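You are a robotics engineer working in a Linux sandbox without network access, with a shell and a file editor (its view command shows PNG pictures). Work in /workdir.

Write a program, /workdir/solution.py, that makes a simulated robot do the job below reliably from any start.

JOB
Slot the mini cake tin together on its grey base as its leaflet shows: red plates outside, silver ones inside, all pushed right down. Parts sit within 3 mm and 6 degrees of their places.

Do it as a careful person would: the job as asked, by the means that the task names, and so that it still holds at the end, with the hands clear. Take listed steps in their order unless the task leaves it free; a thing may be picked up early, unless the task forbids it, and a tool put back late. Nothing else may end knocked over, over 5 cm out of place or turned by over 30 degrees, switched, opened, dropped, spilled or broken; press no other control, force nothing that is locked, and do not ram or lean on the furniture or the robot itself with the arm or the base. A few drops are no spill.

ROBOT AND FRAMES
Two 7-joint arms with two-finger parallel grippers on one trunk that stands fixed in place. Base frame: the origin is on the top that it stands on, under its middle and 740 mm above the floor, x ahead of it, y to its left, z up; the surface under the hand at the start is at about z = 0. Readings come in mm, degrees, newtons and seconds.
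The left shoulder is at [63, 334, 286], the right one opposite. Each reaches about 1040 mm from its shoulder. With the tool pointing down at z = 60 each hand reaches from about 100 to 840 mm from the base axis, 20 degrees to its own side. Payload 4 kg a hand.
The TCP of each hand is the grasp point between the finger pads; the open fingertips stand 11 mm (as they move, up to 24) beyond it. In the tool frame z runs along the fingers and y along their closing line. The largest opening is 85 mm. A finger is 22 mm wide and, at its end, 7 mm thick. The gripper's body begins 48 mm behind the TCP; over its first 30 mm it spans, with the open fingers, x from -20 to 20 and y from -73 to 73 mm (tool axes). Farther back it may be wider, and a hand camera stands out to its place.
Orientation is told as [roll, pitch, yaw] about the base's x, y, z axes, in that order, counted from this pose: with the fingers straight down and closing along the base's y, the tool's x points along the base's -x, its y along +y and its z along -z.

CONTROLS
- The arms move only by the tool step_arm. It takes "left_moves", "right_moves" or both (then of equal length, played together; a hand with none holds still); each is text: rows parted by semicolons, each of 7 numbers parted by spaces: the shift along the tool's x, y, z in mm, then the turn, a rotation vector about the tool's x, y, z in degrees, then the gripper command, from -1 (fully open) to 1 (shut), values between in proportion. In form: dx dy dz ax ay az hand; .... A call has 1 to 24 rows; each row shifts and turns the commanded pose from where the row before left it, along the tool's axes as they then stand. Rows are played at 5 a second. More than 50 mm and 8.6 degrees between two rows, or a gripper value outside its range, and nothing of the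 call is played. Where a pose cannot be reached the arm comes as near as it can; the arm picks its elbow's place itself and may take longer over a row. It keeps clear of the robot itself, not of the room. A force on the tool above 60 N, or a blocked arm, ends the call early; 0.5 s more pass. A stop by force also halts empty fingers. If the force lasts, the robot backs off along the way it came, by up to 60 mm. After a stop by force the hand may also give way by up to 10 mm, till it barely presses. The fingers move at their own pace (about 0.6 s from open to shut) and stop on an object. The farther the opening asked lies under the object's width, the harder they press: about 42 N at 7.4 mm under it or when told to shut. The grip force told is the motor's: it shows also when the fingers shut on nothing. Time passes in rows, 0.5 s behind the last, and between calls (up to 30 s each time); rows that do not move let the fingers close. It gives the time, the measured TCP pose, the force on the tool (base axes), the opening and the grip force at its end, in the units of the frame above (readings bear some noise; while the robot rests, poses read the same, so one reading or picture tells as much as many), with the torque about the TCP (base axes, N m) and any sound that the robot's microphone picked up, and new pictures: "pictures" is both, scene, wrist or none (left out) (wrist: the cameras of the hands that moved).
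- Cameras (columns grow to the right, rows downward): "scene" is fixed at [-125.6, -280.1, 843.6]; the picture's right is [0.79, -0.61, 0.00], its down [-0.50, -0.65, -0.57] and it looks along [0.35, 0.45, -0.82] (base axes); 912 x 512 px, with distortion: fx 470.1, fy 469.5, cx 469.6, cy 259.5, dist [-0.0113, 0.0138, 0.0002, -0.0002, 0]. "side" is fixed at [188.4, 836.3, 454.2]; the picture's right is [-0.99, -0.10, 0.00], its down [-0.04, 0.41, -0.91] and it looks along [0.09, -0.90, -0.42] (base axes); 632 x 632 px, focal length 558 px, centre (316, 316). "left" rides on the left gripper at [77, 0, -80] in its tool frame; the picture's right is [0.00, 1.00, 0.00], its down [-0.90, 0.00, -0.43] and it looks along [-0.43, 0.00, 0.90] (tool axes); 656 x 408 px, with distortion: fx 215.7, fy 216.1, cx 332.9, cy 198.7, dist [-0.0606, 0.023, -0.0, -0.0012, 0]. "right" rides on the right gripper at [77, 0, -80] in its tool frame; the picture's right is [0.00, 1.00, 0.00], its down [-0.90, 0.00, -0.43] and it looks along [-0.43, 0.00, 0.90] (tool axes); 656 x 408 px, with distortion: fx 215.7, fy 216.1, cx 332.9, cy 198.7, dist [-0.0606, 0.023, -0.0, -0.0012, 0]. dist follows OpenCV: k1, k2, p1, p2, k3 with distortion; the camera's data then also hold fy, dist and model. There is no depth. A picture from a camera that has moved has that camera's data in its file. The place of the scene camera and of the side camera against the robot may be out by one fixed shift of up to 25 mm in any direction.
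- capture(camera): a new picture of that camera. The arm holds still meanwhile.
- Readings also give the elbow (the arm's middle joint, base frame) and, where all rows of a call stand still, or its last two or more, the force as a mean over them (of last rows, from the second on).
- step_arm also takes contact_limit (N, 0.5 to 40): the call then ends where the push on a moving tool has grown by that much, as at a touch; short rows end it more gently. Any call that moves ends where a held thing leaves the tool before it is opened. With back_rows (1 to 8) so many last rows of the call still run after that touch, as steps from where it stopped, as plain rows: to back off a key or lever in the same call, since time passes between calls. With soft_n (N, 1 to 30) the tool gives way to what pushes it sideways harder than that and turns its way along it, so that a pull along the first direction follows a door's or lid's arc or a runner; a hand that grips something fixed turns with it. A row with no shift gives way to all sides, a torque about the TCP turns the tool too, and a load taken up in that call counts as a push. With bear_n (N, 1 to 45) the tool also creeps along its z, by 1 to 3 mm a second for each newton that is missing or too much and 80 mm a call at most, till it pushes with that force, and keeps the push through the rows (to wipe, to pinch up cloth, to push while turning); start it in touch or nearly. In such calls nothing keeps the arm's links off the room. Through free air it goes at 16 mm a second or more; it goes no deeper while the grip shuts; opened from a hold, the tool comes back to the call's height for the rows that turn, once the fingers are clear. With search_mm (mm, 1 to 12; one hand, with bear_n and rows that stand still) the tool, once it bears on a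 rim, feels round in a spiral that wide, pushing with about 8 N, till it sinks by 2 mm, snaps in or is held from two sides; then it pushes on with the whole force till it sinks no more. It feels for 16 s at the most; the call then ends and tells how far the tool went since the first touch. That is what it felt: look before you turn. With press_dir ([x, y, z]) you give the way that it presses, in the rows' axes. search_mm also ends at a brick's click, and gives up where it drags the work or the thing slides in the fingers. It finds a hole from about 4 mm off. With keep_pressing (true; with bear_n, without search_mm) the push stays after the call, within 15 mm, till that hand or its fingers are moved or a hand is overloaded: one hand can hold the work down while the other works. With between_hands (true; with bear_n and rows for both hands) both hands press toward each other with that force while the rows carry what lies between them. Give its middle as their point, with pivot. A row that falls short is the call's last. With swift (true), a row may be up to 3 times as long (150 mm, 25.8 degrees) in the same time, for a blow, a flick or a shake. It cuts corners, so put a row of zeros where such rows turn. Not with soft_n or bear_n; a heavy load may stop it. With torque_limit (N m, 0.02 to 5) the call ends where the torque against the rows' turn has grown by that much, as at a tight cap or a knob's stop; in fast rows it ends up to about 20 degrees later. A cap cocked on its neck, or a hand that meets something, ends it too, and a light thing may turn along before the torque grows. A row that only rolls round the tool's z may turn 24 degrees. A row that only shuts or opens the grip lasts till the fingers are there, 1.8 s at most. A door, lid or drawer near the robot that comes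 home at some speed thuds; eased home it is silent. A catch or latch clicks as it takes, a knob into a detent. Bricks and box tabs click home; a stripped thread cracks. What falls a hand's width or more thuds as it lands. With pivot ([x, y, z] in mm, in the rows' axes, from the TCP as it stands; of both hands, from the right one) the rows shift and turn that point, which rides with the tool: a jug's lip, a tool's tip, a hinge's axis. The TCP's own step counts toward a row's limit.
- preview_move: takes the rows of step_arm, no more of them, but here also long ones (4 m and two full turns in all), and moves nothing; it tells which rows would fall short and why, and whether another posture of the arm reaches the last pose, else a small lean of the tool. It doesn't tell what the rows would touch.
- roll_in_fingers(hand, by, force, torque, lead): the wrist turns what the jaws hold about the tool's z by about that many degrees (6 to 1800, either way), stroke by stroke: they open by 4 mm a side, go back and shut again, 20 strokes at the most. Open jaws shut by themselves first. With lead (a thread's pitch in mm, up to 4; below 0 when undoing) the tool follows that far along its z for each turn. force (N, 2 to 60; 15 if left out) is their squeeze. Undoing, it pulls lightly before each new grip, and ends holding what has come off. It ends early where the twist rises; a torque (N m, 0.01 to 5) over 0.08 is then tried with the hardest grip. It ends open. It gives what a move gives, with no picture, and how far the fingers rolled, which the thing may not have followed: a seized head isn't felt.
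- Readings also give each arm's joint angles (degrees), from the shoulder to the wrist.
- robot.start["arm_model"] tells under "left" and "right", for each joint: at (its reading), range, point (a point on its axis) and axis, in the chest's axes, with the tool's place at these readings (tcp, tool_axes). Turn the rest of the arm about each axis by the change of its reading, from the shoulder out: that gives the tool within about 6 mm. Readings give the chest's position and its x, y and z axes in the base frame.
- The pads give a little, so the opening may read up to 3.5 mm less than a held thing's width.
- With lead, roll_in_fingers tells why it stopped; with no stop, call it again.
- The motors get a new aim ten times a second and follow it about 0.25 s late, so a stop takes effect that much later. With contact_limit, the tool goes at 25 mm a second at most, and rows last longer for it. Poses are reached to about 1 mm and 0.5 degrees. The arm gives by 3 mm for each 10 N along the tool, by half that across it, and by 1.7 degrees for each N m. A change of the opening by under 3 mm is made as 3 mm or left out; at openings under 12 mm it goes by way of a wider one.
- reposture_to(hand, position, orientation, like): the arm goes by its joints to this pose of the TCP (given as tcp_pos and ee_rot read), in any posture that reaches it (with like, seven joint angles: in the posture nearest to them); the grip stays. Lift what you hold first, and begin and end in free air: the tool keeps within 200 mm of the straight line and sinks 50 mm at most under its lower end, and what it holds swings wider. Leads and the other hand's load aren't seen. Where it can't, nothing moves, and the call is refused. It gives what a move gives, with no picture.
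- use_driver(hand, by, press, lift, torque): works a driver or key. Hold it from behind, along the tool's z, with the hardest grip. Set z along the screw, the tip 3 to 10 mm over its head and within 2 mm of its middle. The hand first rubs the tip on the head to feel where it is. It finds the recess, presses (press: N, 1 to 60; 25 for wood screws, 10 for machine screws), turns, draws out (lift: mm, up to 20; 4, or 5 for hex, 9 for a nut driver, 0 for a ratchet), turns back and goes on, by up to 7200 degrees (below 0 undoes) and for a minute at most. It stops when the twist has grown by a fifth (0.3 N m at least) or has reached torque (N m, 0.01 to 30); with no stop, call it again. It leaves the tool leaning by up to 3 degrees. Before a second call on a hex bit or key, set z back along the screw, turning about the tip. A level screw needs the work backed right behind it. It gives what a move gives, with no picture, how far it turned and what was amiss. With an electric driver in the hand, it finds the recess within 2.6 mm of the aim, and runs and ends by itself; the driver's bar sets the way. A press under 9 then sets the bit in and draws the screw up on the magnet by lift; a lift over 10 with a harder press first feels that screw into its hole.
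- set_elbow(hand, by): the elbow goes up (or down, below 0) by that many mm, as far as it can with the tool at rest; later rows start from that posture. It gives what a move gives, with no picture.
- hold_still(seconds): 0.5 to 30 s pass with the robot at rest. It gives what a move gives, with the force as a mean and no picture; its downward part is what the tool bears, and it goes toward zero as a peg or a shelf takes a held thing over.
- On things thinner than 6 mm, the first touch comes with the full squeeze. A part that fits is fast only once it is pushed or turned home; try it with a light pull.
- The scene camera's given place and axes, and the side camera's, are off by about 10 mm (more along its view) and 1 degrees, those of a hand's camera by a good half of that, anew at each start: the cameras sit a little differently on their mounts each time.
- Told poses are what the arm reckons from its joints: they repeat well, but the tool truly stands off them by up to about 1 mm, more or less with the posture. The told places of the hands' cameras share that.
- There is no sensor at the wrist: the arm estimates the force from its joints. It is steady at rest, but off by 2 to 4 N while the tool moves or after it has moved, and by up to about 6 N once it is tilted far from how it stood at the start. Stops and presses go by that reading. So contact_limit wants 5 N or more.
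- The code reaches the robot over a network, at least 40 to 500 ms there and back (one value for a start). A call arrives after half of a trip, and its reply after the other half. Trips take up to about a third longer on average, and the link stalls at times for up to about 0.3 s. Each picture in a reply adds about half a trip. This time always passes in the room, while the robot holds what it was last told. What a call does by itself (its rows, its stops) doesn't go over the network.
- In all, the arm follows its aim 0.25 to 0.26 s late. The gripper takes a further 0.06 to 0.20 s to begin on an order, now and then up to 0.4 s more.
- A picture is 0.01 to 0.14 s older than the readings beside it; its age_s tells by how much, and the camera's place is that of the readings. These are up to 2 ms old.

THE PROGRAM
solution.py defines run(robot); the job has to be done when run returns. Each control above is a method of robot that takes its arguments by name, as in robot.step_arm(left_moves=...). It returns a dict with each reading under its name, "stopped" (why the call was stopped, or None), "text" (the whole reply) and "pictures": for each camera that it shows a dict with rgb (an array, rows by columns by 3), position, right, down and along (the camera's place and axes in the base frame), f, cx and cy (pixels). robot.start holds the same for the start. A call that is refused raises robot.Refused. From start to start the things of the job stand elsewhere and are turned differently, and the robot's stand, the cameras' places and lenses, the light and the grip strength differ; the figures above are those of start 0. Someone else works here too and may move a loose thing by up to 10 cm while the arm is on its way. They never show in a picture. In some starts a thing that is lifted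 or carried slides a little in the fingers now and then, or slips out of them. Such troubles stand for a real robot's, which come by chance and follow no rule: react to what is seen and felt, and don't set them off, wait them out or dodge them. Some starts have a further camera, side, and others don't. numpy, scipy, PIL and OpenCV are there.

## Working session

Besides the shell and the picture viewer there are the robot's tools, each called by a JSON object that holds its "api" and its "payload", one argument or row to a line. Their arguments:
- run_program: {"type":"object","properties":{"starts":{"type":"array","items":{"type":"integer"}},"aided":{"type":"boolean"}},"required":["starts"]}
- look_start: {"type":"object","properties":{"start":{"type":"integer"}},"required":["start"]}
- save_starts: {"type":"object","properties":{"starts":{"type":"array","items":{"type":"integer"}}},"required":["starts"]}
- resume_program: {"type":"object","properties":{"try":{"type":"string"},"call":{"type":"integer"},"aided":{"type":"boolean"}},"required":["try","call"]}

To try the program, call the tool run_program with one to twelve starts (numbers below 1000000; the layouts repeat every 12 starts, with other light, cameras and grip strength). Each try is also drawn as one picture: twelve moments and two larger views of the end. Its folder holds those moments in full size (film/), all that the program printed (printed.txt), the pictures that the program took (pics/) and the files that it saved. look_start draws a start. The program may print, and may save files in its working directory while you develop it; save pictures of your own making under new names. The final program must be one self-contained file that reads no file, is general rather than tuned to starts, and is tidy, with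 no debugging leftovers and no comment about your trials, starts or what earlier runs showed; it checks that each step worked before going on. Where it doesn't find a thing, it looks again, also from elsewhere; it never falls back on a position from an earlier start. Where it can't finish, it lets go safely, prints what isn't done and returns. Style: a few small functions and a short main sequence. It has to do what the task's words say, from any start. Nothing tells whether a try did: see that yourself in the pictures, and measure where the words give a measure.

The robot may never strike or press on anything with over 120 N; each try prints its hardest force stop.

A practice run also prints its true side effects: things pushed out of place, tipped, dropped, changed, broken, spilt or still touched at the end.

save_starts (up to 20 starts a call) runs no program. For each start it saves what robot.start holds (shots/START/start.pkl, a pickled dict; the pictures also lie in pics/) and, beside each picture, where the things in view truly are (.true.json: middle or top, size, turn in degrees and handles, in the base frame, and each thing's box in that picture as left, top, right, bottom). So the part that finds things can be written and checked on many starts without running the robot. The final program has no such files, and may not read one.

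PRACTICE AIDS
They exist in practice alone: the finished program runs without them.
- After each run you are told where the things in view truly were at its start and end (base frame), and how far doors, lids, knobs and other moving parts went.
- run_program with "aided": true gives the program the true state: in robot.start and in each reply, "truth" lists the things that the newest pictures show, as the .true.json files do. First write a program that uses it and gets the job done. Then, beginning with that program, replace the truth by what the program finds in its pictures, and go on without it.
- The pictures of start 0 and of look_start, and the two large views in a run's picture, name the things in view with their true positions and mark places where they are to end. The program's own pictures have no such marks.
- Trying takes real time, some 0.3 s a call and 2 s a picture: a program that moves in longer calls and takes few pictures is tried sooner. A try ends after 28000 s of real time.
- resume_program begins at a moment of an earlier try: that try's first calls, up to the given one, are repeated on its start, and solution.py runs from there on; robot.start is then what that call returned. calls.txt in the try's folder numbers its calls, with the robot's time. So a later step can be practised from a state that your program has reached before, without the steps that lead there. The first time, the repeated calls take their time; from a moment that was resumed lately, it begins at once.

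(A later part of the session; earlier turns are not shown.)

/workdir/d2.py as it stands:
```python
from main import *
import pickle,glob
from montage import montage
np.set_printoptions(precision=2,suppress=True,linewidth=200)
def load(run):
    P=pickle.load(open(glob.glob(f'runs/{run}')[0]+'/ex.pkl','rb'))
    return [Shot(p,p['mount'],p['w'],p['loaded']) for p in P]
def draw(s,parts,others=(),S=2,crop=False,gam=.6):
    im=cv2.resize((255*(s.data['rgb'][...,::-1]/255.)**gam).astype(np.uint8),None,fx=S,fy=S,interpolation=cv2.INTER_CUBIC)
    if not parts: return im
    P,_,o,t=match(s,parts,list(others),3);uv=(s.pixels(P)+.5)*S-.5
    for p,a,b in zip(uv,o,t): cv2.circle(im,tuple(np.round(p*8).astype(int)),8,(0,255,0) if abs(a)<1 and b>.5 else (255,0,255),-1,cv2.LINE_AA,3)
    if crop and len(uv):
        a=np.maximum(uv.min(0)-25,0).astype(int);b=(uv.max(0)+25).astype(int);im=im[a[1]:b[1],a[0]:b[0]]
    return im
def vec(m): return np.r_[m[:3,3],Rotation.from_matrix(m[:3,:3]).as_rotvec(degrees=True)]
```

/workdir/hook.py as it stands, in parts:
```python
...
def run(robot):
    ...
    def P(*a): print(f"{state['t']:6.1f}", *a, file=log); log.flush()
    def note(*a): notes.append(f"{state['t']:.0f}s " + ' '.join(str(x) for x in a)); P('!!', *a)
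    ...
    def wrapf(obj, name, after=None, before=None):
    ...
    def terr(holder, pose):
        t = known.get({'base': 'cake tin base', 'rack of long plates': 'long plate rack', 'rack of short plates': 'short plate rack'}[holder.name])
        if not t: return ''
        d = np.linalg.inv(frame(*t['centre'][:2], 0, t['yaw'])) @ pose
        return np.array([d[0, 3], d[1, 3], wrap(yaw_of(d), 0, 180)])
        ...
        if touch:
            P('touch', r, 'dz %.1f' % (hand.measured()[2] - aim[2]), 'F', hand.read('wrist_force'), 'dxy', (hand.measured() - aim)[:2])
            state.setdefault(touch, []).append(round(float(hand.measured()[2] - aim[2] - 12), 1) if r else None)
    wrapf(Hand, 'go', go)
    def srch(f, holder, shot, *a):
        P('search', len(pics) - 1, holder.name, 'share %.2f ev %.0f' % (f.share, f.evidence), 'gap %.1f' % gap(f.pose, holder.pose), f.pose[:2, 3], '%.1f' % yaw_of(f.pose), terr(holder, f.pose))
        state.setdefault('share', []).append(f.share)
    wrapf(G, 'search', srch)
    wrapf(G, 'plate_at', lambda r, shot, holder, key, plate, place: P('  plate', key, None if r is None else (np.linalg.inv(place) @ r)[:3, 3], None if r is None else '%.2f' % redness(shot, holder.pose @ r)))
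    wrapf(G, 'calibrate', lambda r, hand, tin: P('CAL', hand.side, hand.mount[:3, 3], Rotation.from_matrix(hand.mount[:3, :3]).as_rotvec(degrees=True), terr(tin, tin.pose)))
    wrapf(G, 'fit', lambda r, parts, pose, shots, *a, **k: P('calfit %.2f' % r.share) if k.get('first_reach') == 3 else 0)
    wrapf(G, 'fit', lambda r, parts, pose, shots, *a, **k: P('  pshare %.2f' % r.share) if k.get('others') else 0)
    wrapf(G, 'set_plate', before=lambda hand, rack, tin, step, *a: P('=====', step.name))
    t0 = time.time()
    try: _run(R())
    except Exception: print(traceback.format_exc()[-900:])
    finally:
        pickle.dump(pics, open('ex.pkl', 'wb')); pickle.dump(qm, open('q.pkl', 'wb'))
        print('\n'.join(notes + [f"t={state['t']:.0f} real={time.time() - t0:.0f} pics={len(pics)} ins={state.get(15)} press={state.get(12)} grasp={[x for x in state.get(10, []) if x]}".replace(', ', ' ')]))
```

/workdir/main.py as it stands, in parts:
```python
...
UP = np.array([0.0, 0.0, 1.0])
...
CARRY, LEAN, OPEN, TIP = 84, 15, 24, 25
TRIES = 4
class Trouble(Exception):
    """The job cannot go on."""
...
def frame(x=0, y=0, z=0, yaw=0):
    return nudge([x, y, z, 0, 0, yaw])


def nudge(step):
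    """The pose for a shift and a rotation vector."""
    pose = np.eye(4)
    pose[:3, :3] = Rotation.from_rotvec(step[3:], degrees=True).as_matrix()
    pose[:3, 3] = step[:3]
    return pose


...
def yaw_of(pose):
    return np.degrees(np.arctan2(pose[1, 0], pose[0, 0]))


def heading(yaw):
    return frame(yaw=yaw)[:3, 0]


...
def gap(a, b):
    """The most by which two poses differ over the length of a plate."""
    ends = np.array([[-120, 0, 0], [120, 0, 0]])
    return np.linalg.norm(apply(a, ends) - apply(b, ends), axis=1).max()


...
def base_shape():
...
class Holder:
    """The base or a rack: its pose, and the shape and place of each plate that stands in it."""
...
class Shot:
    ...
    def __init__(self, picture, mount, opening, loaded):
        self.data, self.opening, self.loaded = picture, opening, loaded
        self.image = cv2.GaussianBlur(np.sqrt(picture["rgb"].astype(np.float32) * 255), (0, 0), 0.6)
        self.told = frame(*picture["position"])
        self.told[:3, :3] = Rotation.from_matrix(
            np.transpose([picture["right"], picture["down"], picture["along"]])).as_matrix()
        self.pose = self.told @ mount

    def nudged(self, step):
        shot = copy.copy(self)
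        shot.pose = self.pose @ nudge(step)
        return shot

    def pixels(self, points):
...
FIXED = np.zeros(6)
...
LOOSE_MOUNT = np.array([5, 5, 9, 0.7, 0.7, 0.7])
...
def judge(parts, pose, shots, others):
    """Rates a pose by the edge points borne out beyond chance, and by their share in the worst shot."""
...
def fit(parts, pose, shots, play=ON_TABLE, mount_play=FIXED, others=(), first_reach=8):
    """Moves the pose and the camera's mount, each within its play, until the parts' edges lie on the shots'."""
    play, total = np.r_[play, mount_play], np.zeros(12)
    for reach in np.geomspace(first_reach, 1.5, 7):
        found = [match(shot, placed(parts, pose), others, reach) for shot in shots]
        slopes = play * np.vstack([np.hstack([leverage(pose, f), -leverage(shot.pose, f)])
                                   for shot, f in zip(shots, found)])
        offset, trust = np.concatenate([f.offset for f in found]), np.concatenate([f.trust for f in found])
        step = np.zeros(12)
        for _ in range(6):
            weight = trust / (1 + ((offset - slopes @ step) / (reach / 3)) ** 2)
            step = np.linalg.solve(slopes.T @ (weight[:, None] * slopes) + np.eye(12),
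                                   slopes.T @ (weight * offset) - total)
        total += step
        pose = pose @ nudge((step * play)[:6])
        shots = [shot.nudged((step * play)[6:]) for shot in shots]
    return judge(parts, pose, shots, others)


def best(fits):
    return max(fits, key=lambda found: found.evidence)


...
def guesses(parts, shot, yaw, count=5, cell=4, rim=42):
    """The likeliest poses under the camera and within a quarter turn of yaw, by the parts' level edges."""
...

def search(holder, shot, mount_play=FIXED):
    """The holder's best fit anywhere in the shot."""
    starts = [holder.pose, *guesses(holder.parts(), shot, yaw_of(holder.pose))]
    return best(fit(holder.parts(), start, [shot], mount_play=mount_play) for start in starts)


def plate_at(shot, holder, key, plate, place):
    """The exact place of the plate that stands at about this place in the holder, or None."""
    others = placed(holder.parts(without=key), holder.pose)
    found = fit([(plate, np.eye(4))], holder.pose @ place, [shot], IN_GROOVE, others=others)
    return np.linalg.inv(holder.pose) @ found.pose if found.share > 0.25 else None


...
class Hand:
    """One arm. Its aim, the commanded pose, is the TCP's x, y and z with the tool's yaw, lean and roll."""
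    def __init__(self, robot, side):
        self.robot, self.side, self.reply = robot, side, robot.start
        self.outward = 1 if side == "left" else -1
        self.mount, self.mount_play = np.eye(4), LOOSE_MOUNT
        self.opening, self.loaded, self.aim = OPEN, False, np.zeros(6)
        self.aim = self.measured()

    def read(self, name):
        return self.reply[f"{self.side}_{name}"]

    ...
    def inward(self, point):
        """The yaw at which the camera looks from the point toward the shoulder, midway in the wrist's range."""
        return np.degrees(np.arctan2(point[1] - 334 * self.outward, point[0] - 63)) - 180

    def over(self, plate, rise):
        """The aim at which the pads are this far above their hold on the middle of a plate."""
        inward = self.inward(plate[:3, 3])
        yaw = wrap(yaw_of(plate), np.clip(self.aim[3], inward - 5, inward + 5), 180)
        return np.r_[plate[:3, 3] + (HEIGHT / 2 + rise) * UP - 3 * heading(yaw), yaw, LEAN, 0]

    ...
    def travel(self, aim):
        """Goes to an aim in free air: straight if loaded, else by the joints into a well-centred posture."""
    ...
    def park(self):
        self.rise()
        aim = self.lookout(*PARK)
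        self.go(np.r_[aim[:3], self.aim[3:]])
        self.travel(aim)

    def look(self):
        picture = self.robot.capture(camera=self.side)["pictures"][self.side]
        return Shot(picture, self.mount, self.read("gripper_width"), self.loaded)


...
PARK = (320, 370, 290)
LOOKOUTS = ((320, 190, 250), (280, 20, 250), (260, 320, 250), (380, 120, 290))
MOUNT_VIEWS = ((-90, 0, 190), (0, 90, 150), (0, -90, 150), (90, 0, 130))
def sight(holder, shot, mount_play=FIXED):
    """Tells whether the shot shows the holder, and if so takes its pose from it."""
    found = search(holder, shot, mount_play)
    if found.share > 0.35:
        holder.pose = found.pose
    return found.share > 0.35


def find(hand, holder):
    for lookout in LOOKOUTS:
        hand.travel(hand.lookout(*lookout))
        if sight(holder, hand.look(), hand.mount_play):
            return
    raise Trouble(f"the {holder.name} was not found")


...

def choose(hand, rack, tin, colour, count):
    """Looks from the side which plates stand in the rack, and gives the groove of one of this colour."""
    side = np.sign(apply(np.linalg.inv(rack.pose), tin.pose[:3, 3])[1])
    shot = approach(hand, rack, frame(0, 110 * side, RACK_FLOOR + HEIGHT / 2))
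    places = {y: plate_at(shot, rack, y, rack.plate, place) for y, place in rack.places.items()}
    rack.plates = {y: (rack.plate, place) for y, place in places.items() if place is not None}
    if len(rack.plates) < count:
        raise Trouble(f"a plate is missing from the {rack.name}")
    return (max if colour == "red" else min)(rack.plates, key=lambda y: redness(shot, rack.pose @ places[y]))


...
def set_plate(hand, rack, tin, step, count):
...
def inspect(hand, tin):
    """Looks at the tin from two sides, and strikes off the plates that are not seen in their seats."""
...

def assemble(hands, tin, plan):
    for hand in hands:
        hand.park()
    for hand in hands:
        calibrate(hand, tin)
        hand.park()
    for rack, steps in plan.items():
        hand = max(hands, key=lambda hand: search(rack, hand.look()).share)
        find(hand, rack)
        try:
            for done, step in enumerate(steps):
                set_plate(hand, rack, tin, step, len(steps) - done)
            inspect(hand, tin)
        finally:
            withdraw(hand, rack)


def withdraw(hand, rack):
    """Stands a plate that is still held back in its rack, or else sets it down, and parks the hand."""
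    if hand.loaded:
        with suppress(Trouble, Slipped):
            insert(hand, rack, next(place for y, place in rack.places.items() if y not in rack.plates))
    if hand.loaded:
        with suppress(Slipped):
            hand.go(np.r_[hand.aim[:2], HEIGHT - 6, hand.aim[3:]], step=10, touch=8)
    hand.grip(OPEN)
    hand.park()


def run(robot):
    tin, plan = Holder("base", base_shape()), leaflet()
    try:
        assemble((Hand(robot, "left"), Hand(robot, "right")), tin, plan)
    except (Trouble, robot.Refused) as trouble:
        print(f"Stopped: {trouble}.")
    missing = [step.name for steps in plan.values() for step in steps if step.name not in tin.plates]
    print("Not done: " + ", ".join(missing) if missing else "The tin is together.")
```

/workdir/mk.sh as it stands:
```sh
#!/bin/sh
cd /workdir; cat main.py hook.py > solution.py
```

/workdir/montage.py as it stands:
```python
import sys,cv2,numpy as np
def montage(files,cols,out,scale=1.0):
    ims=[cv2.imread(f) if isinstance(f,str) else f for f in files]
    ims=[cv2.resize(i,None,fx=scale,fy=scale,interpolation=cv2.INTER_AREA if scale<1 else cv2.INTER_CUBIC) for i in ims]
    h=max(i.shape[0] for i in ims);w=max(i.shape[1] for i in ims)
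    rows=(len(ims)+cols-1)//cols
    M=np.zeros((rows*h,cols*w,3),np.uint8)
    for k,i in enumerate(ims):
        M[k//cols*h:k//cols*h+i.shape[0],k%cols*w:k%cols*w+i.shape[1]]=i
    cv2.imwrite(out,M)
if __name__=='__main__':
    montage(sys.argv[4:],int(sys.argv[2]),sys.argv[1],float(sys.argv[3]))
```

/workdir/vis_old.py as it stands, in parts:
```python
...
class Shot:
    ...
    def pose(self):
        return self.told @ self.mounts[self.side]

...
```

```bash
cd /workdir; python - <<'E'
s=open('main.py').read()
s=s.replace('''        self.pose = self.told @ mount

    def nudged(self, step):
        shot = copy.copy(self)
        shot.pose = self.pose @ nudge(step)
        return shot
''','''        self.mount, self.pose = mount, self.told @ mount

    def remounted(self, mount):
        shot = copy.copy(self)
        shot.mount, shot.pose = mount, self.told @ mount
        return shot
''')
s=s.replace("shots = [shot.nudged((step * play)[6:]) for shot in shots]","shots = [shot.remounted(shot.mount @ nudge((step * play)[6:])) for shot in shots]")
a=s.index('def search(');b=s.index('def plate_at')
s=s[:a]+'''def sight(holder, shots, mount_play=FIXED):
    """Tells whether one of the shots shows the holder, and if so takes its pose from the best fit."""
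    found = best(fit(holder.parts(), start, [shot], mount_play=mount_play) for shot in shots
                 for start in (holder.pose, *guesses(holder.parts(), shot, yaw_of(holder.pose))))
    if found.share > 0.35:
        holder.pose = found.pose
    return found.share > 0.35


def fit_mount(holder, shots):
    """Fits the holder's pose and the camera's mount together, from many starts scattered about the best so far."""
    scatter, parts = np.random.default_rng(0).normal, holder.parts()
    found = judge(parts, holder.pose, shots, ())
    for _ in range(30):
        mount = found.shots[0].mount @ nudge(scatter(0, LOOSE_MOUNT / 2))
        trial = fit(parts, found.pose @ frame(*scatter(0, 7, 2)), [shot.remounted(mount) for shot in shots],
                    mount_play=LOOSE_MOUNT, first_reach=16)
        found = best([found, trial])
    return fit(parts, found.pose, found.shots, mount_play=LOOSE_MOUNT, first_reach=3)


'''+s[b:]
a=s.index('LOOKOUTS = (');b=s.index('def choose')
s=s[:a]+'''LOOKOUTS = ((230, 270, 260), (330, 200, 260), (290, 20, 260))
MOUNT_VIEWS = ((-90, 0, 190), (0, 90, 150), (0, -90, 150), (90, 0, 130))


def survey(hand):
    shots = []
    for lookout in LOOKOUTS:
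        hand.travel(hand.lookout(*lookout))
        shots.append(hand.look())
    return shots


def calibrate(hand, tin):
    """Learns how the hand's camera sits on its mount, from views round the base. Gives a survey of the table."""
    for _ in range(TRIES):
        overview, shots = survey(hand), []
        if not sight(tin, overview, LOOSE_MOUNT):
            continue
        for turn, aside, height in MOUNT_VIEWS:
            yaw = hand.inward(tin.pose[:3, 3]) + turn
            hand.travel(np.r_[tin.pose[:3, 3] + aside * heading(yaw + 90) + height * UP, yaw, 0, 0])
            shots.append(hand.look())
        found = fit_mount(tin, shots)
        if found.share > 0.56:
            tin.pose, hand.mount = found.pose, found.shots[0].mount
            return [shot.remounted(hand.mount) for shot in overview]
    raise Trouble(f"the {hand.side} camera gets no clear view of the {tin.name}")


def approach(hand, holder, place):
    """Brings the hand over a place of the holder and looks, until the holder is seen to have stayed put."""
    for _ in range(TRIES + 1):
        hand.travel(hand.over(holder.pose @ place, CARRY))
        expected, shot = holder.pose, hand.look()
        if not sight(holder, [shot]):
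            sight(holder, survey(hand))
        elif gap(expected, holder.pose) < 6:
            return shot
    raise Trouble(f"the {holder.name} was lost from sight")


'''+s[b:]
a=s.index('def assemble');b=s.index('def withdraw')
s=s[:a]+'''def assemble(left, right, tin, plan):
    overview = []
    right.park()
    for hand in (left, right):
        hand.park()
        overview += calibrate(hand, tin)
        hand.park()
    for rack, steps in plan.items():
        if not sight(rack, overview):
            raise Trouble(f"the {rack.name} was not found")
        hand = left if rack.pose[1, 3] > tin.pose[1, 3] else right
        try:
            for done, step in enumerate(steps):
                set_plate(hand, rack, tin, step, len(steps) - done)
            inspect(hand, tin)
        finally:
            withdraw(hand, rack)


'''+s[b:]
s=s.replace('assemble((Hand(robot, "left"), Hand(robot, "right")), tin, plan)','assemble(Hand(robot, "left"), Hand(robot, "right"), tin, plan)')
s=s.replace("        self.mount, self.mount_play = np.eye(4), LOOSE_MOUNT\n        self.opening, self.loaded, self.aim = OPEN, False, np.zeros(6)","        self.mount, self.opening, self.loaded, self.aim = np.eye(4), OPEN, False, np.zeros(6)")
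open('main.py','w').write(s)
h=open('hook.py').read()
a=h.index("    def srch");b=h.index("    wrapf(G, 'plate_at'")
h=h[:a]+'''    def bst(f, fits):
        if sys._getframe(2).f_code.co_name == 'sight': state['f'] = f
    wrapf(G, 'best', bst)
    def srch(ok, holder, shots, *a):
        f = state['f']
        P('search', len(pics) - 1, len(shots), holder.name, 'share %.2f ev %.0f' % (f.share, f.evidence), 'gap %.1f' % gap(f.pose, state['p']), f.pose[:2, 3], '%.1f' % yaw_of(f.pose), terr(holder, f.pose))
        if len(shots) == 1 and (not ok or gap(f.pose, state['p']) > 6): note('RELOOK', holder.name, 'share %.2f gap %.1f' % (f.share, gap(f.pose, state['p'])))
    wrapf(G, 'sight', srch, before=lambda holder, *a: state.update(p=holder.pose))
'''+h[b:]
open('hook.py','w').write(h)
E
./mk.sh; cat > t10.py <<'E'
from d2 import *
import sys,main
for r in sorted(glob.glob('runs/01[01]_*'))[int(sys.argv[1])::2]:
    S=load(r[5:]);tin=Holder('b',base_shape());out=[]
    for k in(0,5):
        sight(tin,[S[k]],LOOSE_MOUNT);log=[];ob=main.best
        main.best=lambda f:(log.append(f[1].share>.56),ob(f))[1]
        f=fit_mount(tin,S[k+1:k+5]);main.best=ob;out.append((round(float(f.share),2),log.index(True) if True in log else None,int(sum(log))))
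    print(r[9:],out)
E
OMP_NUM_THREADS=1 python t10.py 0 >v/o0 & OMP_NUM_THREADS=1 python t10.py 1; wait; cat v/o0
```

```text
start4 [(0.84, 0, 19), (0.65, 1, 20)]
start6 [(0.74, 0, 21), (0.8, 0, 25)]
start104 [(0.73, 0, 22), (0.79, 0, 24)]
start106 [(0.77, 1, 23), (0.76, 2, 22)]
start121 [(0.75, 1, 25), (0.83, 0, 23)]
start123 [(0.73, 0, 20), (0.81, 0, 24)]
start3 [(0.78, 0, 20), (0.78, 0, 28)]
start5 [(0.68, 0, 18), (0.68, 1, 21)]
start103 [(0.73, 2, 20), (0.78, 1, 25)]
start105 [(0.78, 1, 22), (0.79, 1, 19)]
start107 [(0.74, 0, 18), (0.78, 1, 20)]
start122 [(0.74, 0, 25), (0.64, 0, 22)]
```

```bash
cd /workdir; python - <<'E'
s=open('main.py').read()
s=s.replace("    for _ in range(30):\n        mount","    for _ in range(24):\n        mount")
s=s.replace('''def survey(hand):
    shots = []
    for lookout in LOOKOUTS:
        hand.travel(hand.lookout(*lookout))
''','''def survey(hand, attempt):
    """Shots of the table from above, from other places at each attempt."""
    shots = []
    for lookout in LOOKOUTS:
        hand.travel(hand.lookout(*lookout + attempt * np.array([15, 35, 15])))
''')
s=s.replace('''    for _ in range(TRIES):
        overview, shots = survey(hand), []''','''    for attempt in range(TRIES):
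        overview, shots = survey(hand, attempt), []''')
s=s.replace('''    for _ in range(TRIES + 1):
        hand.travel(hand.over(holder.pose @ place, CARRY))''','''    for attempt in range(TRIES + 1):
        hand.travel(hand.over(holder.pose @ place, CARRY))''').replace("sight(holder, survey(hand))","sight(holder, survey(hand, attempt))")
s=s.replace('''def approach(hand''','''def find(holder, hands, overview):
    """Finds the holder in the overview, or else in new surveys."""
    if sight(holder, overview):
        return
    for attempt in range(1, TRIES):
        for hand in hands:
            shots = survey(hand, attempt)
            hand.park()
            if sight(holder, shots):
                return
    raise Trouble(f"the {holder.name} was not found")


def approach(hand''')
s=s.replace('''        if not sight(rack, overview):
            raise Trouble(f"the {rack.name} was not found")
''','''        find(rack, (left, right), overview)
''')
open('main.py','w').write(s)
h=open('hook.py').read()
h=h.replace("    t0 = time.time()\n",'''    if 'FAKE' in G:
        rng = np.random.default_rng(int(robot.start['pictures']['left']['rgb'].sum()))
        def fake(hand, holder, place):
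            if rng.random() < FAKE:
                a, d, y = rng.uniform(0, 360), rng.uniform(8, 100), rng.choice([0, rng.uniform(-25, 25)])
                if rng.random() < .3: a = rng.choice([0, 90, 180, 270]); y = 0
                holder.pose = holder.pose @ frame(*(d * heading(a))[:2], 0, y); P('FAKE', round(a), round(d), round(y)); state['fakes'] = state.get('fakes', 0) + 1
        wrapf(G, 'approach', before=fake)
    t0 = time.time()
''').replace("note('RELOOK'","(P if 'FAKE' in G else note)('RELOOK'").replace(" real={time.time() - t0:.0f}"," fakes={state.get('fakes', 0)}")
open('hook.py','w').write(h)
E
./mk.sh; echo "FAKE = 0.45" >> solution.py; python -c "import solution"
```

```text
(no output)
```

{"api": "run_program", "payload": {
  "starts": [106,107,112,113],
  "aided": true
}}

```text
start 106: the program ran to its end; ended at 491 s after 269 calls; force stops 0; side effects: none; picture: runs/012_start106/film.png
truly, at the start (base frame, mm): cake tin base middle [295.0, 15.0, 13.0], turned -83.0 degrees; long tin side middle [234.0, 278.0, 32.0], turned -16.0 degrees; long tin divider middle [243.0, 311.0, 32.0], turned -16.0 degrees; long tin divider middle [215.0, 213.0, 32.0], turned -16.0 degrees; long tin side middle [225.0, 245.0, 32.0], turned -16.0 degrees; short tin side middle [345.0, -253.0, 32.0], turned -12.0 degrees; short tin divider middle [331.0, -319.0, 32.0], turned -12.0 degrees; short tin divider middle [352.0, -219.0, 32.0], turned -12.0 degrees; short tin divider middle [338.0, -286.0, 32.0], turned -12.0 degrees; short tin side middle [359.0, -186.0, 32.0], turned -12.0 degrees; mini cake tin leaflet middle [560.0, 64.0, 133.0], turned -88.0 degrees; short plate rack middle [345.0, -253.0, 12.0], turned -12.0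 degrees; pusher middle [270.0, -395.0, 42.0], turned -90.0 degrees; pusher middle [271.0, -466.0, 42.0], turned -90.0 degrees; long plate rack middle [229.0, 262.0, 12.0], turned -16.0 degrees; push pop leaflet middle [519.0, -630.0, 133.0], turned -90.0 degrees
truly, at the end (base frame, mm): cake tin base middle [295.0, 15.0, 13.0], turned -83.0 degrees; long tin side middle [369.0, 25.0, 28.0], turned -83.0 degrees; long tin divider middle [319.0, 19.0, 28.0], turned -83.0 degrees; long tin divider middle [270.0, 13.0, 28.0], turned -83.0 degrees; long tin side middle [220.0, 7.0, 28.0], turned -83.0 degrees; short tin side middle [283.0, 116.0, 28.0], turned 7.0 degrees; short tin divider middle [294.0, 16.0, 28.0], turned 7.0 degrees; short tin divider middle [301.0, -33.0, 28.0], turned 7.0 degrees; short tin divider middle [289.0, 66.0, 28.0], turned 7.0 degrees; short tin side middle [306.0, -83.0, 28.0], turned 7.0 degrees; pusher middle [270.0, -395.0, 42.0], turned -90.0 degrees; pusher middle [271.0, -466.0, 42.0], turned -90.0 degrees; pusher block middle [270.0, -430.0, 16.0], turned -90.0 degrees; push pop tube middle [180.0, -385.0, 33.0], turned -90.0 degrees; short plate rack middle [346.0, -251.0, 12.0], turned -12.0 degrees; long plate rack middle [229.0, 262.0, 12.0], turned -16.0 degrees
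The tin is together.
393s SLIPPED at [ 348.8 -251.9  139.8 -191.9]
t=491 fakes=18 pics=66 ins=[-0.2 0.1 0.1 0.5 -0.1 -0.1 0.2 0.1 0.1] press=[0.4 0.5 0.3 0.5 1.0 0.8 1.0 1.1 1.0] grasp=[]

start 107: the program ran to its end; ended at 503 s after 259 calls; force stops 0; side effects: none; picture: runs/012_start107/film.png
truly, at the start (base frame, mm): cake tin base middle [238.0, 25.0, 13.0], turned -83.0 degrees; long tin side middle [265.0, 297.0, 32.0], turned -21.0 degrees; long tin divider middle [278.0, 329.0, 32.0], turned -21.0 degrees; long tin divider middle [241.0, 234.0, 32.0], turned -21.0 degrees; long tin side middle [253.0, 265.0, 32.0], turned -21.0 degrees; short tin side middle [291.0, -230.0, 32.0], turned -14.0 degrees; short tin divider middle [274.0, -296.0, 32.0], turned -14.0 degrees; short tin divider middle [299.0, -197.0, 32.0], turned -14.0 degrees; short tin divider middle [282.0, -263.0, 32.0], turned -14.0 degrees; short tin side middle [307.0, -164.0, 32.0], turned -14.0 degrees; mini cake tin leaflet middle [516.0, -35.0, 133.0], turned -90.0 degrees; short plate rack middle [291.0, -230.0, 12.0], turned -14.0 degrees; pusher middle [270.0, -395.0, 42.0], turned -90.0 degrees; long plate rack middle [259.0, 281.0, 12.0], turned -21.0 degrees; pusher middle [271.0, -466.0, 42.0], turned -90.0 degrees; pusher block middle [270.0, -430.0, 16.0], turned -90.0 degrees
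truly, at the end (base frame, mm): cake tin base middle [238.0, 25.0, 13.0], turned -83.0 degrees; long tin side middle [312.0, 35.0, 28.0], turned -83.0 degrees; long tin divider middle [263.0, 29.0, 28.0], turned -83.0 degrees; long tin divider middle [213.0, 23.0, 28.0], turned -83.0 degrees; long tin side middle [163.0, 16.0, 28.0], turned -83.0 degrees; short tin side middle [250.0, -74.0, 28.0], turned 7.0 degrees; short tin divider middle [238.0, 25.0, 28.0], turned 7.0 degrees; short tin divider middle [232.0, 75.0, 28.0], turned 7.0 degrees; short tin divider middle [244.0, -25.0, 28.0], turned 7.0 degrees; short tin side middle [226.0, 124.0, 28.0], turned 7.0 degrees; pusher middle [270.0, -395.0, 42.0], turned -90.0 degrees; pusher middle [271.0, -466.0, 42.0], turned -90.0 degrees; pusher block middle [270.0, -430.0, 16.0], turned -90.0 degrees; push pop tube middle [180.0, -385.0, 33.0], turned -90.0 degrees; long plate rack middle [257.0, 276.0, 12.0], turned -21.0 degrees; short plate rack middle [289.0, -234.0, 12.0], turned -15.0 degrees
The tin is together.
t=503 fakes=19 pics=64 ins=[-0.4 -0.3 -0.2 -0.4 0.5 0.2 -1.4 -1.0 -0.1] press=[0.6 -0.6 0.5 0.5 0.5 0.3 0.5 0.3 0.2] grasp=[]

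start 112: the program ran to its end; ended at 484 s after 245 calls; force stops 0; side effects: none; picture: runs/012_start112/film.png
truly, at the start (base frame, mm): cake tin base middle [292.0, 91.0, 13.0], turned 154.0 degrees; long tin side middle [303.0, 375.0, 32.0], turned 4.0 degrees; long tin divider middle [301.0, 409.0, 32.0], turned 4.0 degrees; long tin divider middle [308.0, 307.0, 32.0], turned 4.0 degrees; long tin side middle [305.0, 341.0, 32.0], turned 4.0 degrees; short tin side middle [372.0, -152.0, 32.0], turned -6.0 degrees; short tin divider middle [365.0, -220.0, 32.0], turned -6.0 degrees; short tin divider middle [375.0, -118.0, 32.0], turned -6.0 degrees; short tin divider middle [369.0, -186.0, 32.0], turned -6.0 degrees; short tin side middle [378.0, -85.0, 32.0], turned -6.0 degrees; long plate rack middle [304.0, 358.0, 12.0], turned 4.0 degrees; short plate rack middle [372.0, -152.0, 12.0], turned -6.0 degrees; mini cake tin leaflet middle [602.0, 64.0, 133.0], turned -91.0 degrees; pusher middle [320.0, -345.0, 42.0], turned -90.0 degrees; push pop tube middle [230.0, -335.0, 33.0], turned -90.0 degrees
truly, at the end (base frame, mm): cake tin base middle [292.0, 91.0, 13.0], turned 154.0 degrees; long tin side middle [324.0, 159.0, 28.0], turned -26.0 degrees; long tin divider middle [302.0, 114.0, 28.0], turned -26.0 degrees; long tin divider middle [280.0, 69.0, 28.0], turned -26.0 degrees; long tin side middle [258.0, 24.0, 28.0], turned -26.0 degrees; short tin side middle [382.0, 47.0, 28.0], turned 64.0 degrees; short tin divider middle [292.0, 92.0, 28.0], turned 64.0 degrees; short tin divider middle [247.0, 114.0, 28.0], turned 64.0 degrees; short tin divider middle [336.0, 70.0, 28.0], turned 64.0 degrees; short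 tin side middle [202.0, 136.0, 28.0], turned 64.0 degrees; pusher middle [320.0, -345.0, 42.0], turned -90.0 degrees; pusher middle [321.0, -416.0, 42.0], turned -90.0 degrees; pusher block middle [320.0, -380.0, 16.0], turned -90.0 degrees; push pop tube middle [230.0, -335.0, 33.0], turned -90.0 degrees; long plate rack middle [304.0, 358.0, 12.0], turned 4.0 degrees; push pop tube middle [230.0, -420.0, 33.0], turned -90.0 degrees
The tin is together.
t=484 fakes=12 pics=57 ins=[-0.4 -0.1 0.6 -0.5 -0.5 -0.3 0.6 0.0 -1.2] press=[0.9 0.6 0.9 0.8 0.9 0.8 0.8 0.9 0.8] grasp=[]

start 113: the program ran to its end; ended at 454 s after 245 calls; force stops 0; side effects: none; picture: runs/012_start113/film.png
truly, at the start (base frame, mm): cake tin base middle [252.0, 24.0, 13.0], turned -76.0 degrees; long tin side middle [253.0, 322.0, 32.0], turned 4.0 degrees; long tin divider middle [251.0, 356.0, 32.0], turned 4.0 degrees; long tin divider middle [257.0, 254.0, 32.0], turned 4.0 degrees; long tin side middle [255.0, 288.0, 32.0], turned 4.0 degrees; short tin side middle [316.0, -233.0, 32.0], turned 9.0 degrees; short tin divider middle [327.0, -300.0, 32.0], turned 9.0 degrees; short tin divider middle [311.0, -199.0, 32.0], turned 9.0 degrees; short tin divider middle [322.0, -266.0, 32.0], turned 9.0 degrees; short tin side middle [305.0, -166.0, 32.0], turned 9.0 degrees; mini cake tin leaflet middle [515.0, 54.0, 133.0], turned -88.0 degrees; short plate rack middle [316.0, -233.0, 12.0], turned 9.0 degrees; long plate rack middle [254.0, 305.0, 12.0], turned 4.0 degrees; pusher middle [270.0, -395.0, 42.0], turned -90.0 degrees; pusher middle [271.0, -466.0, 42.0], turned -90.0 degrees; pusher block middle [270.0, -430.0, 16.0], turned -90.0 degrees
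truly, at the end (base frame, mm): cake tin base middle [252.0, 24.0, 13.0], turned -76.0 degrees; long tin side middle [325.0, 42.0, 28.0], turned -76.0 degrees; long tin divider middle [276.0, 31.0, 28.0], turned -76.0 degrees; long tin divider middle [227.0, 19.0, 28.0], turned -76.0 degrees; long tin side middle [179.0, 7.0, 28.0], turned -76.0 degrees; short tin side middle [228.0, 123.0, 28.0], turned 14.0 degrees; short tin divider middle [263.0, -24.0, 28.0], turned 14.0 degrees; short tin divider middle [252.0, 25.0, 28.0], turned 14.0 degrees; short tin divider middle [239.0, 73.0, 28.0], turned 13.0 degrees; short tin side middle [275.0, -72.0, 28.0], turned 14.0 degrees; pusher middle [270.0, -395.0, 42.0], turned -90.0 degrees; pusher middle [271.0, -466.0, 42.0], turned -90.0 degrees; pusher block middle [270.0, -430.0, 16.0], turned -90.0 degrees; long plate rack middle [254.0, 304.0, 12.0], turned 4.0 degrees; push pop tube middle [180.0, -385.0, 33.0], turned -90.0 degrees; short plate rack middle [316.0, -232.0, 12.0], turned 9.0 degrees
The tin is together.
t=454 fakes=12 pics=57 ins=[-0.4 -0.1 8.0 -0.7 -0.7 0.1 -0.8 -0.8 0.0] press=[1.1 1.0 0.8 0.9 0.5 -0.6 0.4 0.3 0.6] grasp=[]
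```

```bash
cd /workdir; grep -h -B1 SLIP runs/0*/log.txt | cut -c1-120; python - <<'E'
import pickle,glob,numpy as np
S=pickle.load(open('/workdir/shots/0/start.pkl','rb'))
R={s:np.array([j['range'] for j in S['arm_model'][s]['joints']]) if 'joints' in S['arm_model'][s] else None for s in('left','right')}
print(R['left'].tolist())
for s in R:
    Q=np.vstack([pickle.load(open(f,'rb'))[s][1:] for f in glob.glob('/workdir/runs/01[012]*/q.pkl')]);print(s,Q.min(0),Q.max(0))
E
grep -h "search.* [36] " runs/012*/log.txt | cut -c1-110; grep -h ">>" runs/01[012]*/log.txt | cut -c8-90 | sort | uniq -c; sed -n '/^# ---* moving/,$p' main.py
```

```text
 121.8   >> ['stopped in row 6 (left hand): the held thing left the tool; the commanded pose is now the measured one']
 121.8 !! SLIPPED at [ 296.8  300.9  129.4 -183. ]
--
 294.0   >> ['stopped in row 5 (right hand): the held thing left the tool; the commanded pose is now the measured one']
 294.0 !! SLIPPED at [ 243.3 -260.6  117.5 -184.9]
--
 258.5   >> ['stopped in row 5 (right hand): the held thing left the tool; the commanded pose is now the measured one']
 258.5 !! SLIPPED at [ 378.8 -256.6  122.7 -188.5]
--
 392.8   >> ['stopped in row 7 (right hand): the held thing left the tool; the commanded pose is now the measured one']
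 392.8 !! SLIPPED at [ 348.8 -251.9  139.8 -191.9]
  34.2 search 2 3 base share 0.89 ev 293 gap 420.6 [294.8  13.3] -82.6 [ 1.6 -0.4  0.4]
  80.0 search 9 3 base share 0.85 ev 295 gap 1.5 [293.3  17.3] -82.7 [-2.5 -1.4  0.3]
 113.7 search 13 6 rack of long plates share 0.54 ev 477 gap 376.2 [227.3 262.5] -16.2 [-1.8  0.  -0.2]
 275.6 search 37 6 rack of short plates share 0.58 ev 587 gap 440.2 [ 345.  -251.8] -12.0 [-0.3  1.2  0. ]
  32.5 search 2 3 base share 0.76 ev 264 gap 376.0 [242.6  24.3] -82.8 [1.2 4.5 0.2]
  80.8 search 9 3 base share 0.76 ev 252 gap 6.4 [236.9  17.4] -82.6 [ 7.4 -2.   0.4]
 116.7 search 13 6 rack of long plates share 0.59 ev 618 gap 419.2 [259.  279.9] -21.1 [ 0.4 -1.  -0.1]
 294.9 search 39 6 rack of short plates share 0.59 ev 620 gap 387.3 [ 290.1 -231.2] -14.2 [-0.6 -1.4 -0.2]
  36.4 search 2 3 base share 0.82 ev 220 gap 329.2 [287.6  84.3] -25.8 [1.  7.9 0.2]
  84.9 search 9 3 base share 0.83 ev 244 gap 3.0 [290.3  90.1] -25.5 [1.1 1.6 0.5]
 120.5 search 13 6 rack of long plates share 0.52 ev 439 gap 476.0 [303.8 358.4] 4.0 [-0.2  0.4 -0. ]
 277.9 search 33 6 rack of short plates share 0.60 ev 614 gap 405.2 [ 371.8 -151. ] -5.5 [-0.3  1.   0.5]
  33.0 search 2 3 base share 0.71 ev 241 gap 377.8 [256.5  31.1] -76.1 [-5.8  6.1 -0.1]
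  78.0 search 9 3 base share 0.82 ev 258 gap 5.5 [253.8  28.1] -77.2 [-3.6  2.7 -1.2]
 112.9 search 13 6 rack of long plates share 0.55 ev 535 gap 401.6 [252.5 304.9] 3.6 [-1.5 -0.  -0.4]
 266.9 search 34 6 rack of short plates share 0.57 ev 573 gap 406.0 [ 316.1 -232.7] 9.6 [0.1 0.2 0.6]
      1   >> ['stopped in row 5 (right hand): the held thing left the tool; the commanded p
      1   >> ['stopped in row 7 (right hand): the held thing left the tool; the commanded p
# ---------------------------------------------------------------- moving

def tool_axes(aim):
    yaw, lean, roll = aim[3:]
    return Rotation.from_euler("xyz", [roll, -lean, yaw], degrees=True).as_matrix() @ np.diag([-1, 1, -1])


class Hand:
    """One arm. Its aim, the commanded pose, is the TCP's x, y and z with the tool's yaw, lean and roll."""

    def __init__(self, robot, side):
        self.robot, self.side, self.reply = robot, side, robot.start
        self.outward = 1 if side == "left" else -1
        self.mount, self.opening, self.loaded, self.aim = np.eye(4), OPEN, False, np.zeros(6)
        self.aim = self.measured()

    def read(self, name):
        return self.reply[f"{self.side}_{name}"]

    def measured(self):
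        roll, pitch, yaw = self.read("ee_rot")
        return np.r_[self.read("tcp_pos"), wrap(yaw, self.aim[3]), -pitch, roll]

    def holds_plate(self):
        return 1 < self.read("gripper_width") < 4

    def inward(self, point):
        """The yaw at which the camera looks from the point toward the shoulder, midway in the wrist's range."""
        return np.degrees(np.arctan2(point[1] - 334 * self.outward, point[0] - 63)) - 180

    def over(self, plate, rise):
        """The aim at which the pads are this far above their hold on the middle of a plate."""
        inward = self.inward(plate[:3, 3])
        yaw = wrap(yaw_of(plate), np.clip(self.aim[3], inward - 5, inward + 5), 180)
        return np.r_[plate[:3, 3] + (HEIGHT / 2 + rise) * UP - 3 * heading(yaw), yaw, LEAN, 0]

    def height_over(self, plate):
        return self.measured()[2] - self.over(plate, 0)[2]

    def take_in(self, reply, touch=None):
        """Checks the reply to a move. True if the move ended at a touch that it was feeling for."""
        self.reply = reply
        short = reply["stopped"] or ("out of reach" in reply["text"] and "a pose was out of reach")
        if short:
            self.aim = self.measured()
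        if self.loaded and not self.holds_plate():
            self.loaded = False
            raise Slipped
        if short and not touch:
            raise Trouble(f"the {self.side} arm stopped: {short}")
        return bool(short)

    def go(self, aim, step=45, touch=None):
        """Moves straight to the aim. With touch, it stops at that force and tells whether it did."""
        way = aim - self.aim
        count = int(np.ceil(max(np.linalg.norm(way[:3]) / step, np.linalg.norm(way[3:]) / 8, 1)))
        path = [*np.linspace(self.aim, aim, count + 1), aim]
        rows = [[*tool_axes(a).T @ (b - a)[:3],
                 *Rotation.from_matrix(tool_axes(a).T @ tool_axes(b)).as_rotvec(degrees=True),
                 1 - self.opening / 42.5] for a, b in zip(path, path[1:])]
        self.aim = aim
        for first in range(0, len(rows), 24):
            moves = ";".join(" ".join(f"{number:.3f}" for number in row) for row in rows[first:first + 24])
            limit = {"contact_limit": touch} if touch else {}
            if self.take_in(self.robot.step_arm(**{f"{self.side}_moves": moves}, **limit), touch):
                return True
        if not touch:
            self.aim = (aim + self.measured()) / 2
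        return False

    def grip(self, opening):
        self.opening, self.loaded = opening, False
        self.take_in(self.robot.step_arm(**{f"{self.side}_moves": f"0 0 0 0 0 0 {1 - opening / 42.5:.3f}"}))
        self.loaded = opening == 0 and self.holds_plate()

    def rise(self, step=45):
        """Goes straight up until a held plate is clear of all that stands on the table."""
        self.go(np.r_[self.aim[:2], max(self.aim[2], RACK_FLOOR + HEIGHT + CARRY), self.aim[3:]], step)

    def travel(self, aim):
        """Goes to an aim in free air: straight if loaded, else by the joints into a well-centred posture."""
        if self.loaded:
            self.go(aim)
            return
        inward, self.aim = self.inward(aim), aim
        like = [-self.outward * (inward + 180), 25, 0, 110, 0, 60, -self.outward * (aim[3] - inward)]
        self.take_in(self.robot.reposture_to(hand=self.side, position=aim[:3].tolist(), like=np.array(like).tolist(),
                                             orientation=[0, -float(aim[4]), float(wrap(aim[3]))]))

    def lookout(self, x, y, z):
        return np.array([x, y * self.outward, z, -180.0, 0, 0])

    def park(self):
        self.rise()
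        aim = self.lookout(*PARK)
        self.go(np.r_[aim[:3], self.aim[3:]])
        self.travel(aim)

    def look(self):
        picture = self.robot.capture(camera=self.side)["pictures"][self.side]
        return Shot(picture, self.mount, self.read("gripper_width"), self.loaded)


# ---------------------------------------------------------------- the job

PARK = (320, 370, 290)
LOOKOUTS = ((230, 270, 260), (330, 200, 260), (290, 20, 260))
MOUNT_VIEWS = ((-90, 0, 190), (0, 90, 150), (0, -90, 150), (90, 0, 130))


def survey(hand, attempt):
    """Shots of the table from above, from other places at each attempt."""
    shots = []
    for lookout in LOOKOUTS:
        hand.travel(hand.lookout(*lookout + attempt * np.array([15, 35, 15])))
        shots.append(hand.look())
    return shots


def calibrate(hand, tin):
    """Learns how the hand's camera sits on its mount, from views round the base. Gives a survey of the table."""
    for attempt in range(TRIES):
        overview, shots = survey(hand, attempt), []
        if not sight(tin, overview, LOOSE_MOUNT):
            continue
        for turn, aside, height in MOUNT_VIEWS:
            yaw = hand.inward(tin.pose[:3, 3]) + turn
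            hand.travel(np.r_[tin.pose[:3, 3] + aside * heading(yaw + 90) + height * UP, yaw, 0, 0])
            shots.append(hand.look())
        found = fit_mount(tin, shots)
        if found.share > 0.56:
            tin.pose, hand.mount = found.pose, found.shots[0].mount
            return [shot.remounted(hand.mount) for shot in overview]
    raise Trouble(f"the {hand.side} camera gets no clear view of the {tin.name}")


def find(holder, hands, overview):
    """Finds the holder in the overview, or else in new surveys."""
    if sight(holder, overview):
        return
    for attempt in range(1, TRIES):
        for hand in hands:
            shots = survey(hand, attempt)
            hand.park()
            if sight(holder, shots):
                return
    raise Trouble(f"the {holder.name} was not found")


def approach(hand, holder, place):
    """Brings the hand over a place of the holder and looks, until the holder is seen to have stayed put."""
    for attempt in range(TRIES + 1):
        hand.travel(hand.over(holder.pose @ place, CARRY))
        expected, shot = holder.pose, hand.look()
        if not sight(holder, [shot]):
            sight(holder, survey(hand, attempt))
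        elif gap(expected, holder.pose) < 6:
            return shot
    raise Trouble(f"the {holder.name} was lost from sight")


def choose(hand, rack, tin, colour, count):
    """Looks from the side which plates stand in the rack, and gives the groove of one of this colour."""
    side = np.sign(apply(np.linalg.inv(rack.pose), tin.pose[:3, 3])[1])
    shot = approach(hand, rack, frame(0, 110 * side, RACK_FLOOR + HEIGHT / 2))
    places = {y: plate_at(shot, rack, y, rack.plate, place) for y, place in rack.places.items()}
    rack.plates = {y: (rack.plate, place) for y, place in places.items() if place is not None}
    if len(rack.plates) < count:
        raise Trouble(f"a plate is missing from the {rack.name}")
    return (max if colour == "red" else min)(rack.plates, key=lambda y: redness(shot, rack.pose @ places[y]))


def take(hand, rack, tin, colour, count):
    """Takes a plate of this colour out of the rack, which is to hold count plates."""
    for _ in range(TRIES):
        groove = choose(hand, rack, tin, colour, count)
        place = rack.plates[groove][1]
        approach(hand, rack, place)
        hand.go(hand.over(rack.pose @ place, 35))
        if not hand.go(hand.over(rack.pose @ place, 0), touch=10):
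            hand.grip(0)
        if hand.loaded:
            del rack.plates[groove]
            hand.rise(step=15)
            return
        hand.grip(OPEN)
        hand.rise()
    raise Trouble(f"no {colour} plate could be gripped")


def insert(hand, holder, place):
    """Lowers the held plate into its place. It touches early if it has slid in the fingers, earlier on a rim."""
    for shift in ((0, 0), (0, 2.5), (0, -2.5), (3, 0), (-3, 0)):
        approach(hand, holder, place)
        seat = holder.pose @ place @ frame(*shift)
        hand.go(hand.over(seat, CARRY - 15))
        touched = hand.go(hand.over(seat, -12), step=10, touch=15)
        if touched and hand.height_over(seat) < 16:
            hand.grip(OPEN)
            return
        hand.rise(step=15)
    raise Trouble(f"a plate does not go into the {holder.name}")


def press(hand, plate):
    """Pushes a plate down with the shut fingertips, and checks that its top is then at the right height."""
    spot = frame(*-5 * heading(hand.over(plate, 0)[3])) @ plate
    hand.go(hand.over(spot, TIP + 20))
    hand.grip(0)
    touched = hand.go(hand.over(spot, TIP - 12), step=5, touch=12)
    proud = hand.height_over(plate) - TIP
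    hand.rise()
    hand.grip(OPEN)
    if not touched or proud > 2.5:
        raise Trouble("a plate does not sit right down")


def set_plate(hand, rack, tin, step, count):
    for _ in range(TRIES):
        try:
            take(hand, rack, tin, step.colour, count)
            insert(hand, tin, step.seat)
            break
        except Slipped:
            hand.grip(OPEN)
            hand.rise()
            shot = approach(hand, tin, step.seat @ frame(0, 40))
            if plate_at(shot, tin, step.name, rack.plate, step.seat) is not None:
                approach(hand, tin, step.seat)
                break
    else:
        raise Trouble("the plates keep slipping out")
    press(hand, tin.pose @ step.seat)
    tin.plates[step.name] = rack.plate, step.seat


def inspect(hand, tin):
    """Looks at the tin from two sides, and strikes off the plates that are not seen in their seats."""
    seen = set()
    for x, y in ((-25, -50), (25, 50)):
        shot = approach(hand, tin, frame(x, y, BASE_FLOOR + HEIGHT / 2 + 40, 45))
        seen |= {name for name, part in tin.plates.items() if plate_at(shot, tin, name, *part) is not None}
    tin.plates = {name: part for name, part in tin.plates.items() if name in seen}


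def assemble(left, right, tin, plan):
    overview = []
    right.park()
    for hand in (left, right):
        hand.park()
        overview += calibrate(hand, tin)
        hand.park()
    for rack, steps in plan.items():
        find(rack, (left, right), overview)
        hand = left if rack.pose[1, 3] > tin.pose[1, 3] else right
        try:
            for done, step in enumerate(steps):
                set_plate(hand, rack, tin, step, len(steps) - done)
            inspect(hand, tin)
        finally:
            withdraw(hand, rack)


def withdraw(hand, rack):
    """Stands a plate that is still held back in its rack, or else sets it down, and parks the hand."""
    if hand.loaded:
        with suppress(Trouble, Slipped):
            insert(hand, rack, next(place for y, place in rack.places.items() if y not in rack.plates))
    if hand.loaded:
        with suppress(Slipped):
            hand.go(np.r_[hand.aim[:2], HEIGHT - 6, hand.aim[3:]], step=10, touch=8)
    hand.grip(OPEN)
    hand.park()


def run(robot):
    tin, plan = Holder("base", base_shape()), leaflet()
    try:
        assemble(Hand(robot, "left"), Hand(robot, "right"), tin, plan)
    except (Trouble, robot.Refused) as trouble:
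        print(f"Stopped: {trouble}.")
    missing = [step.name for steps in plan.values() for step in steps if step.name not in tin.plates]
    print("Not done: " + ", ".join(missing) if missing else "The tin is together.")Traceback (most recent call last):
  File "<stdin>", line 4, in <module>
AttributeError: 'NoneType' object has no attribute 'tolist'
```

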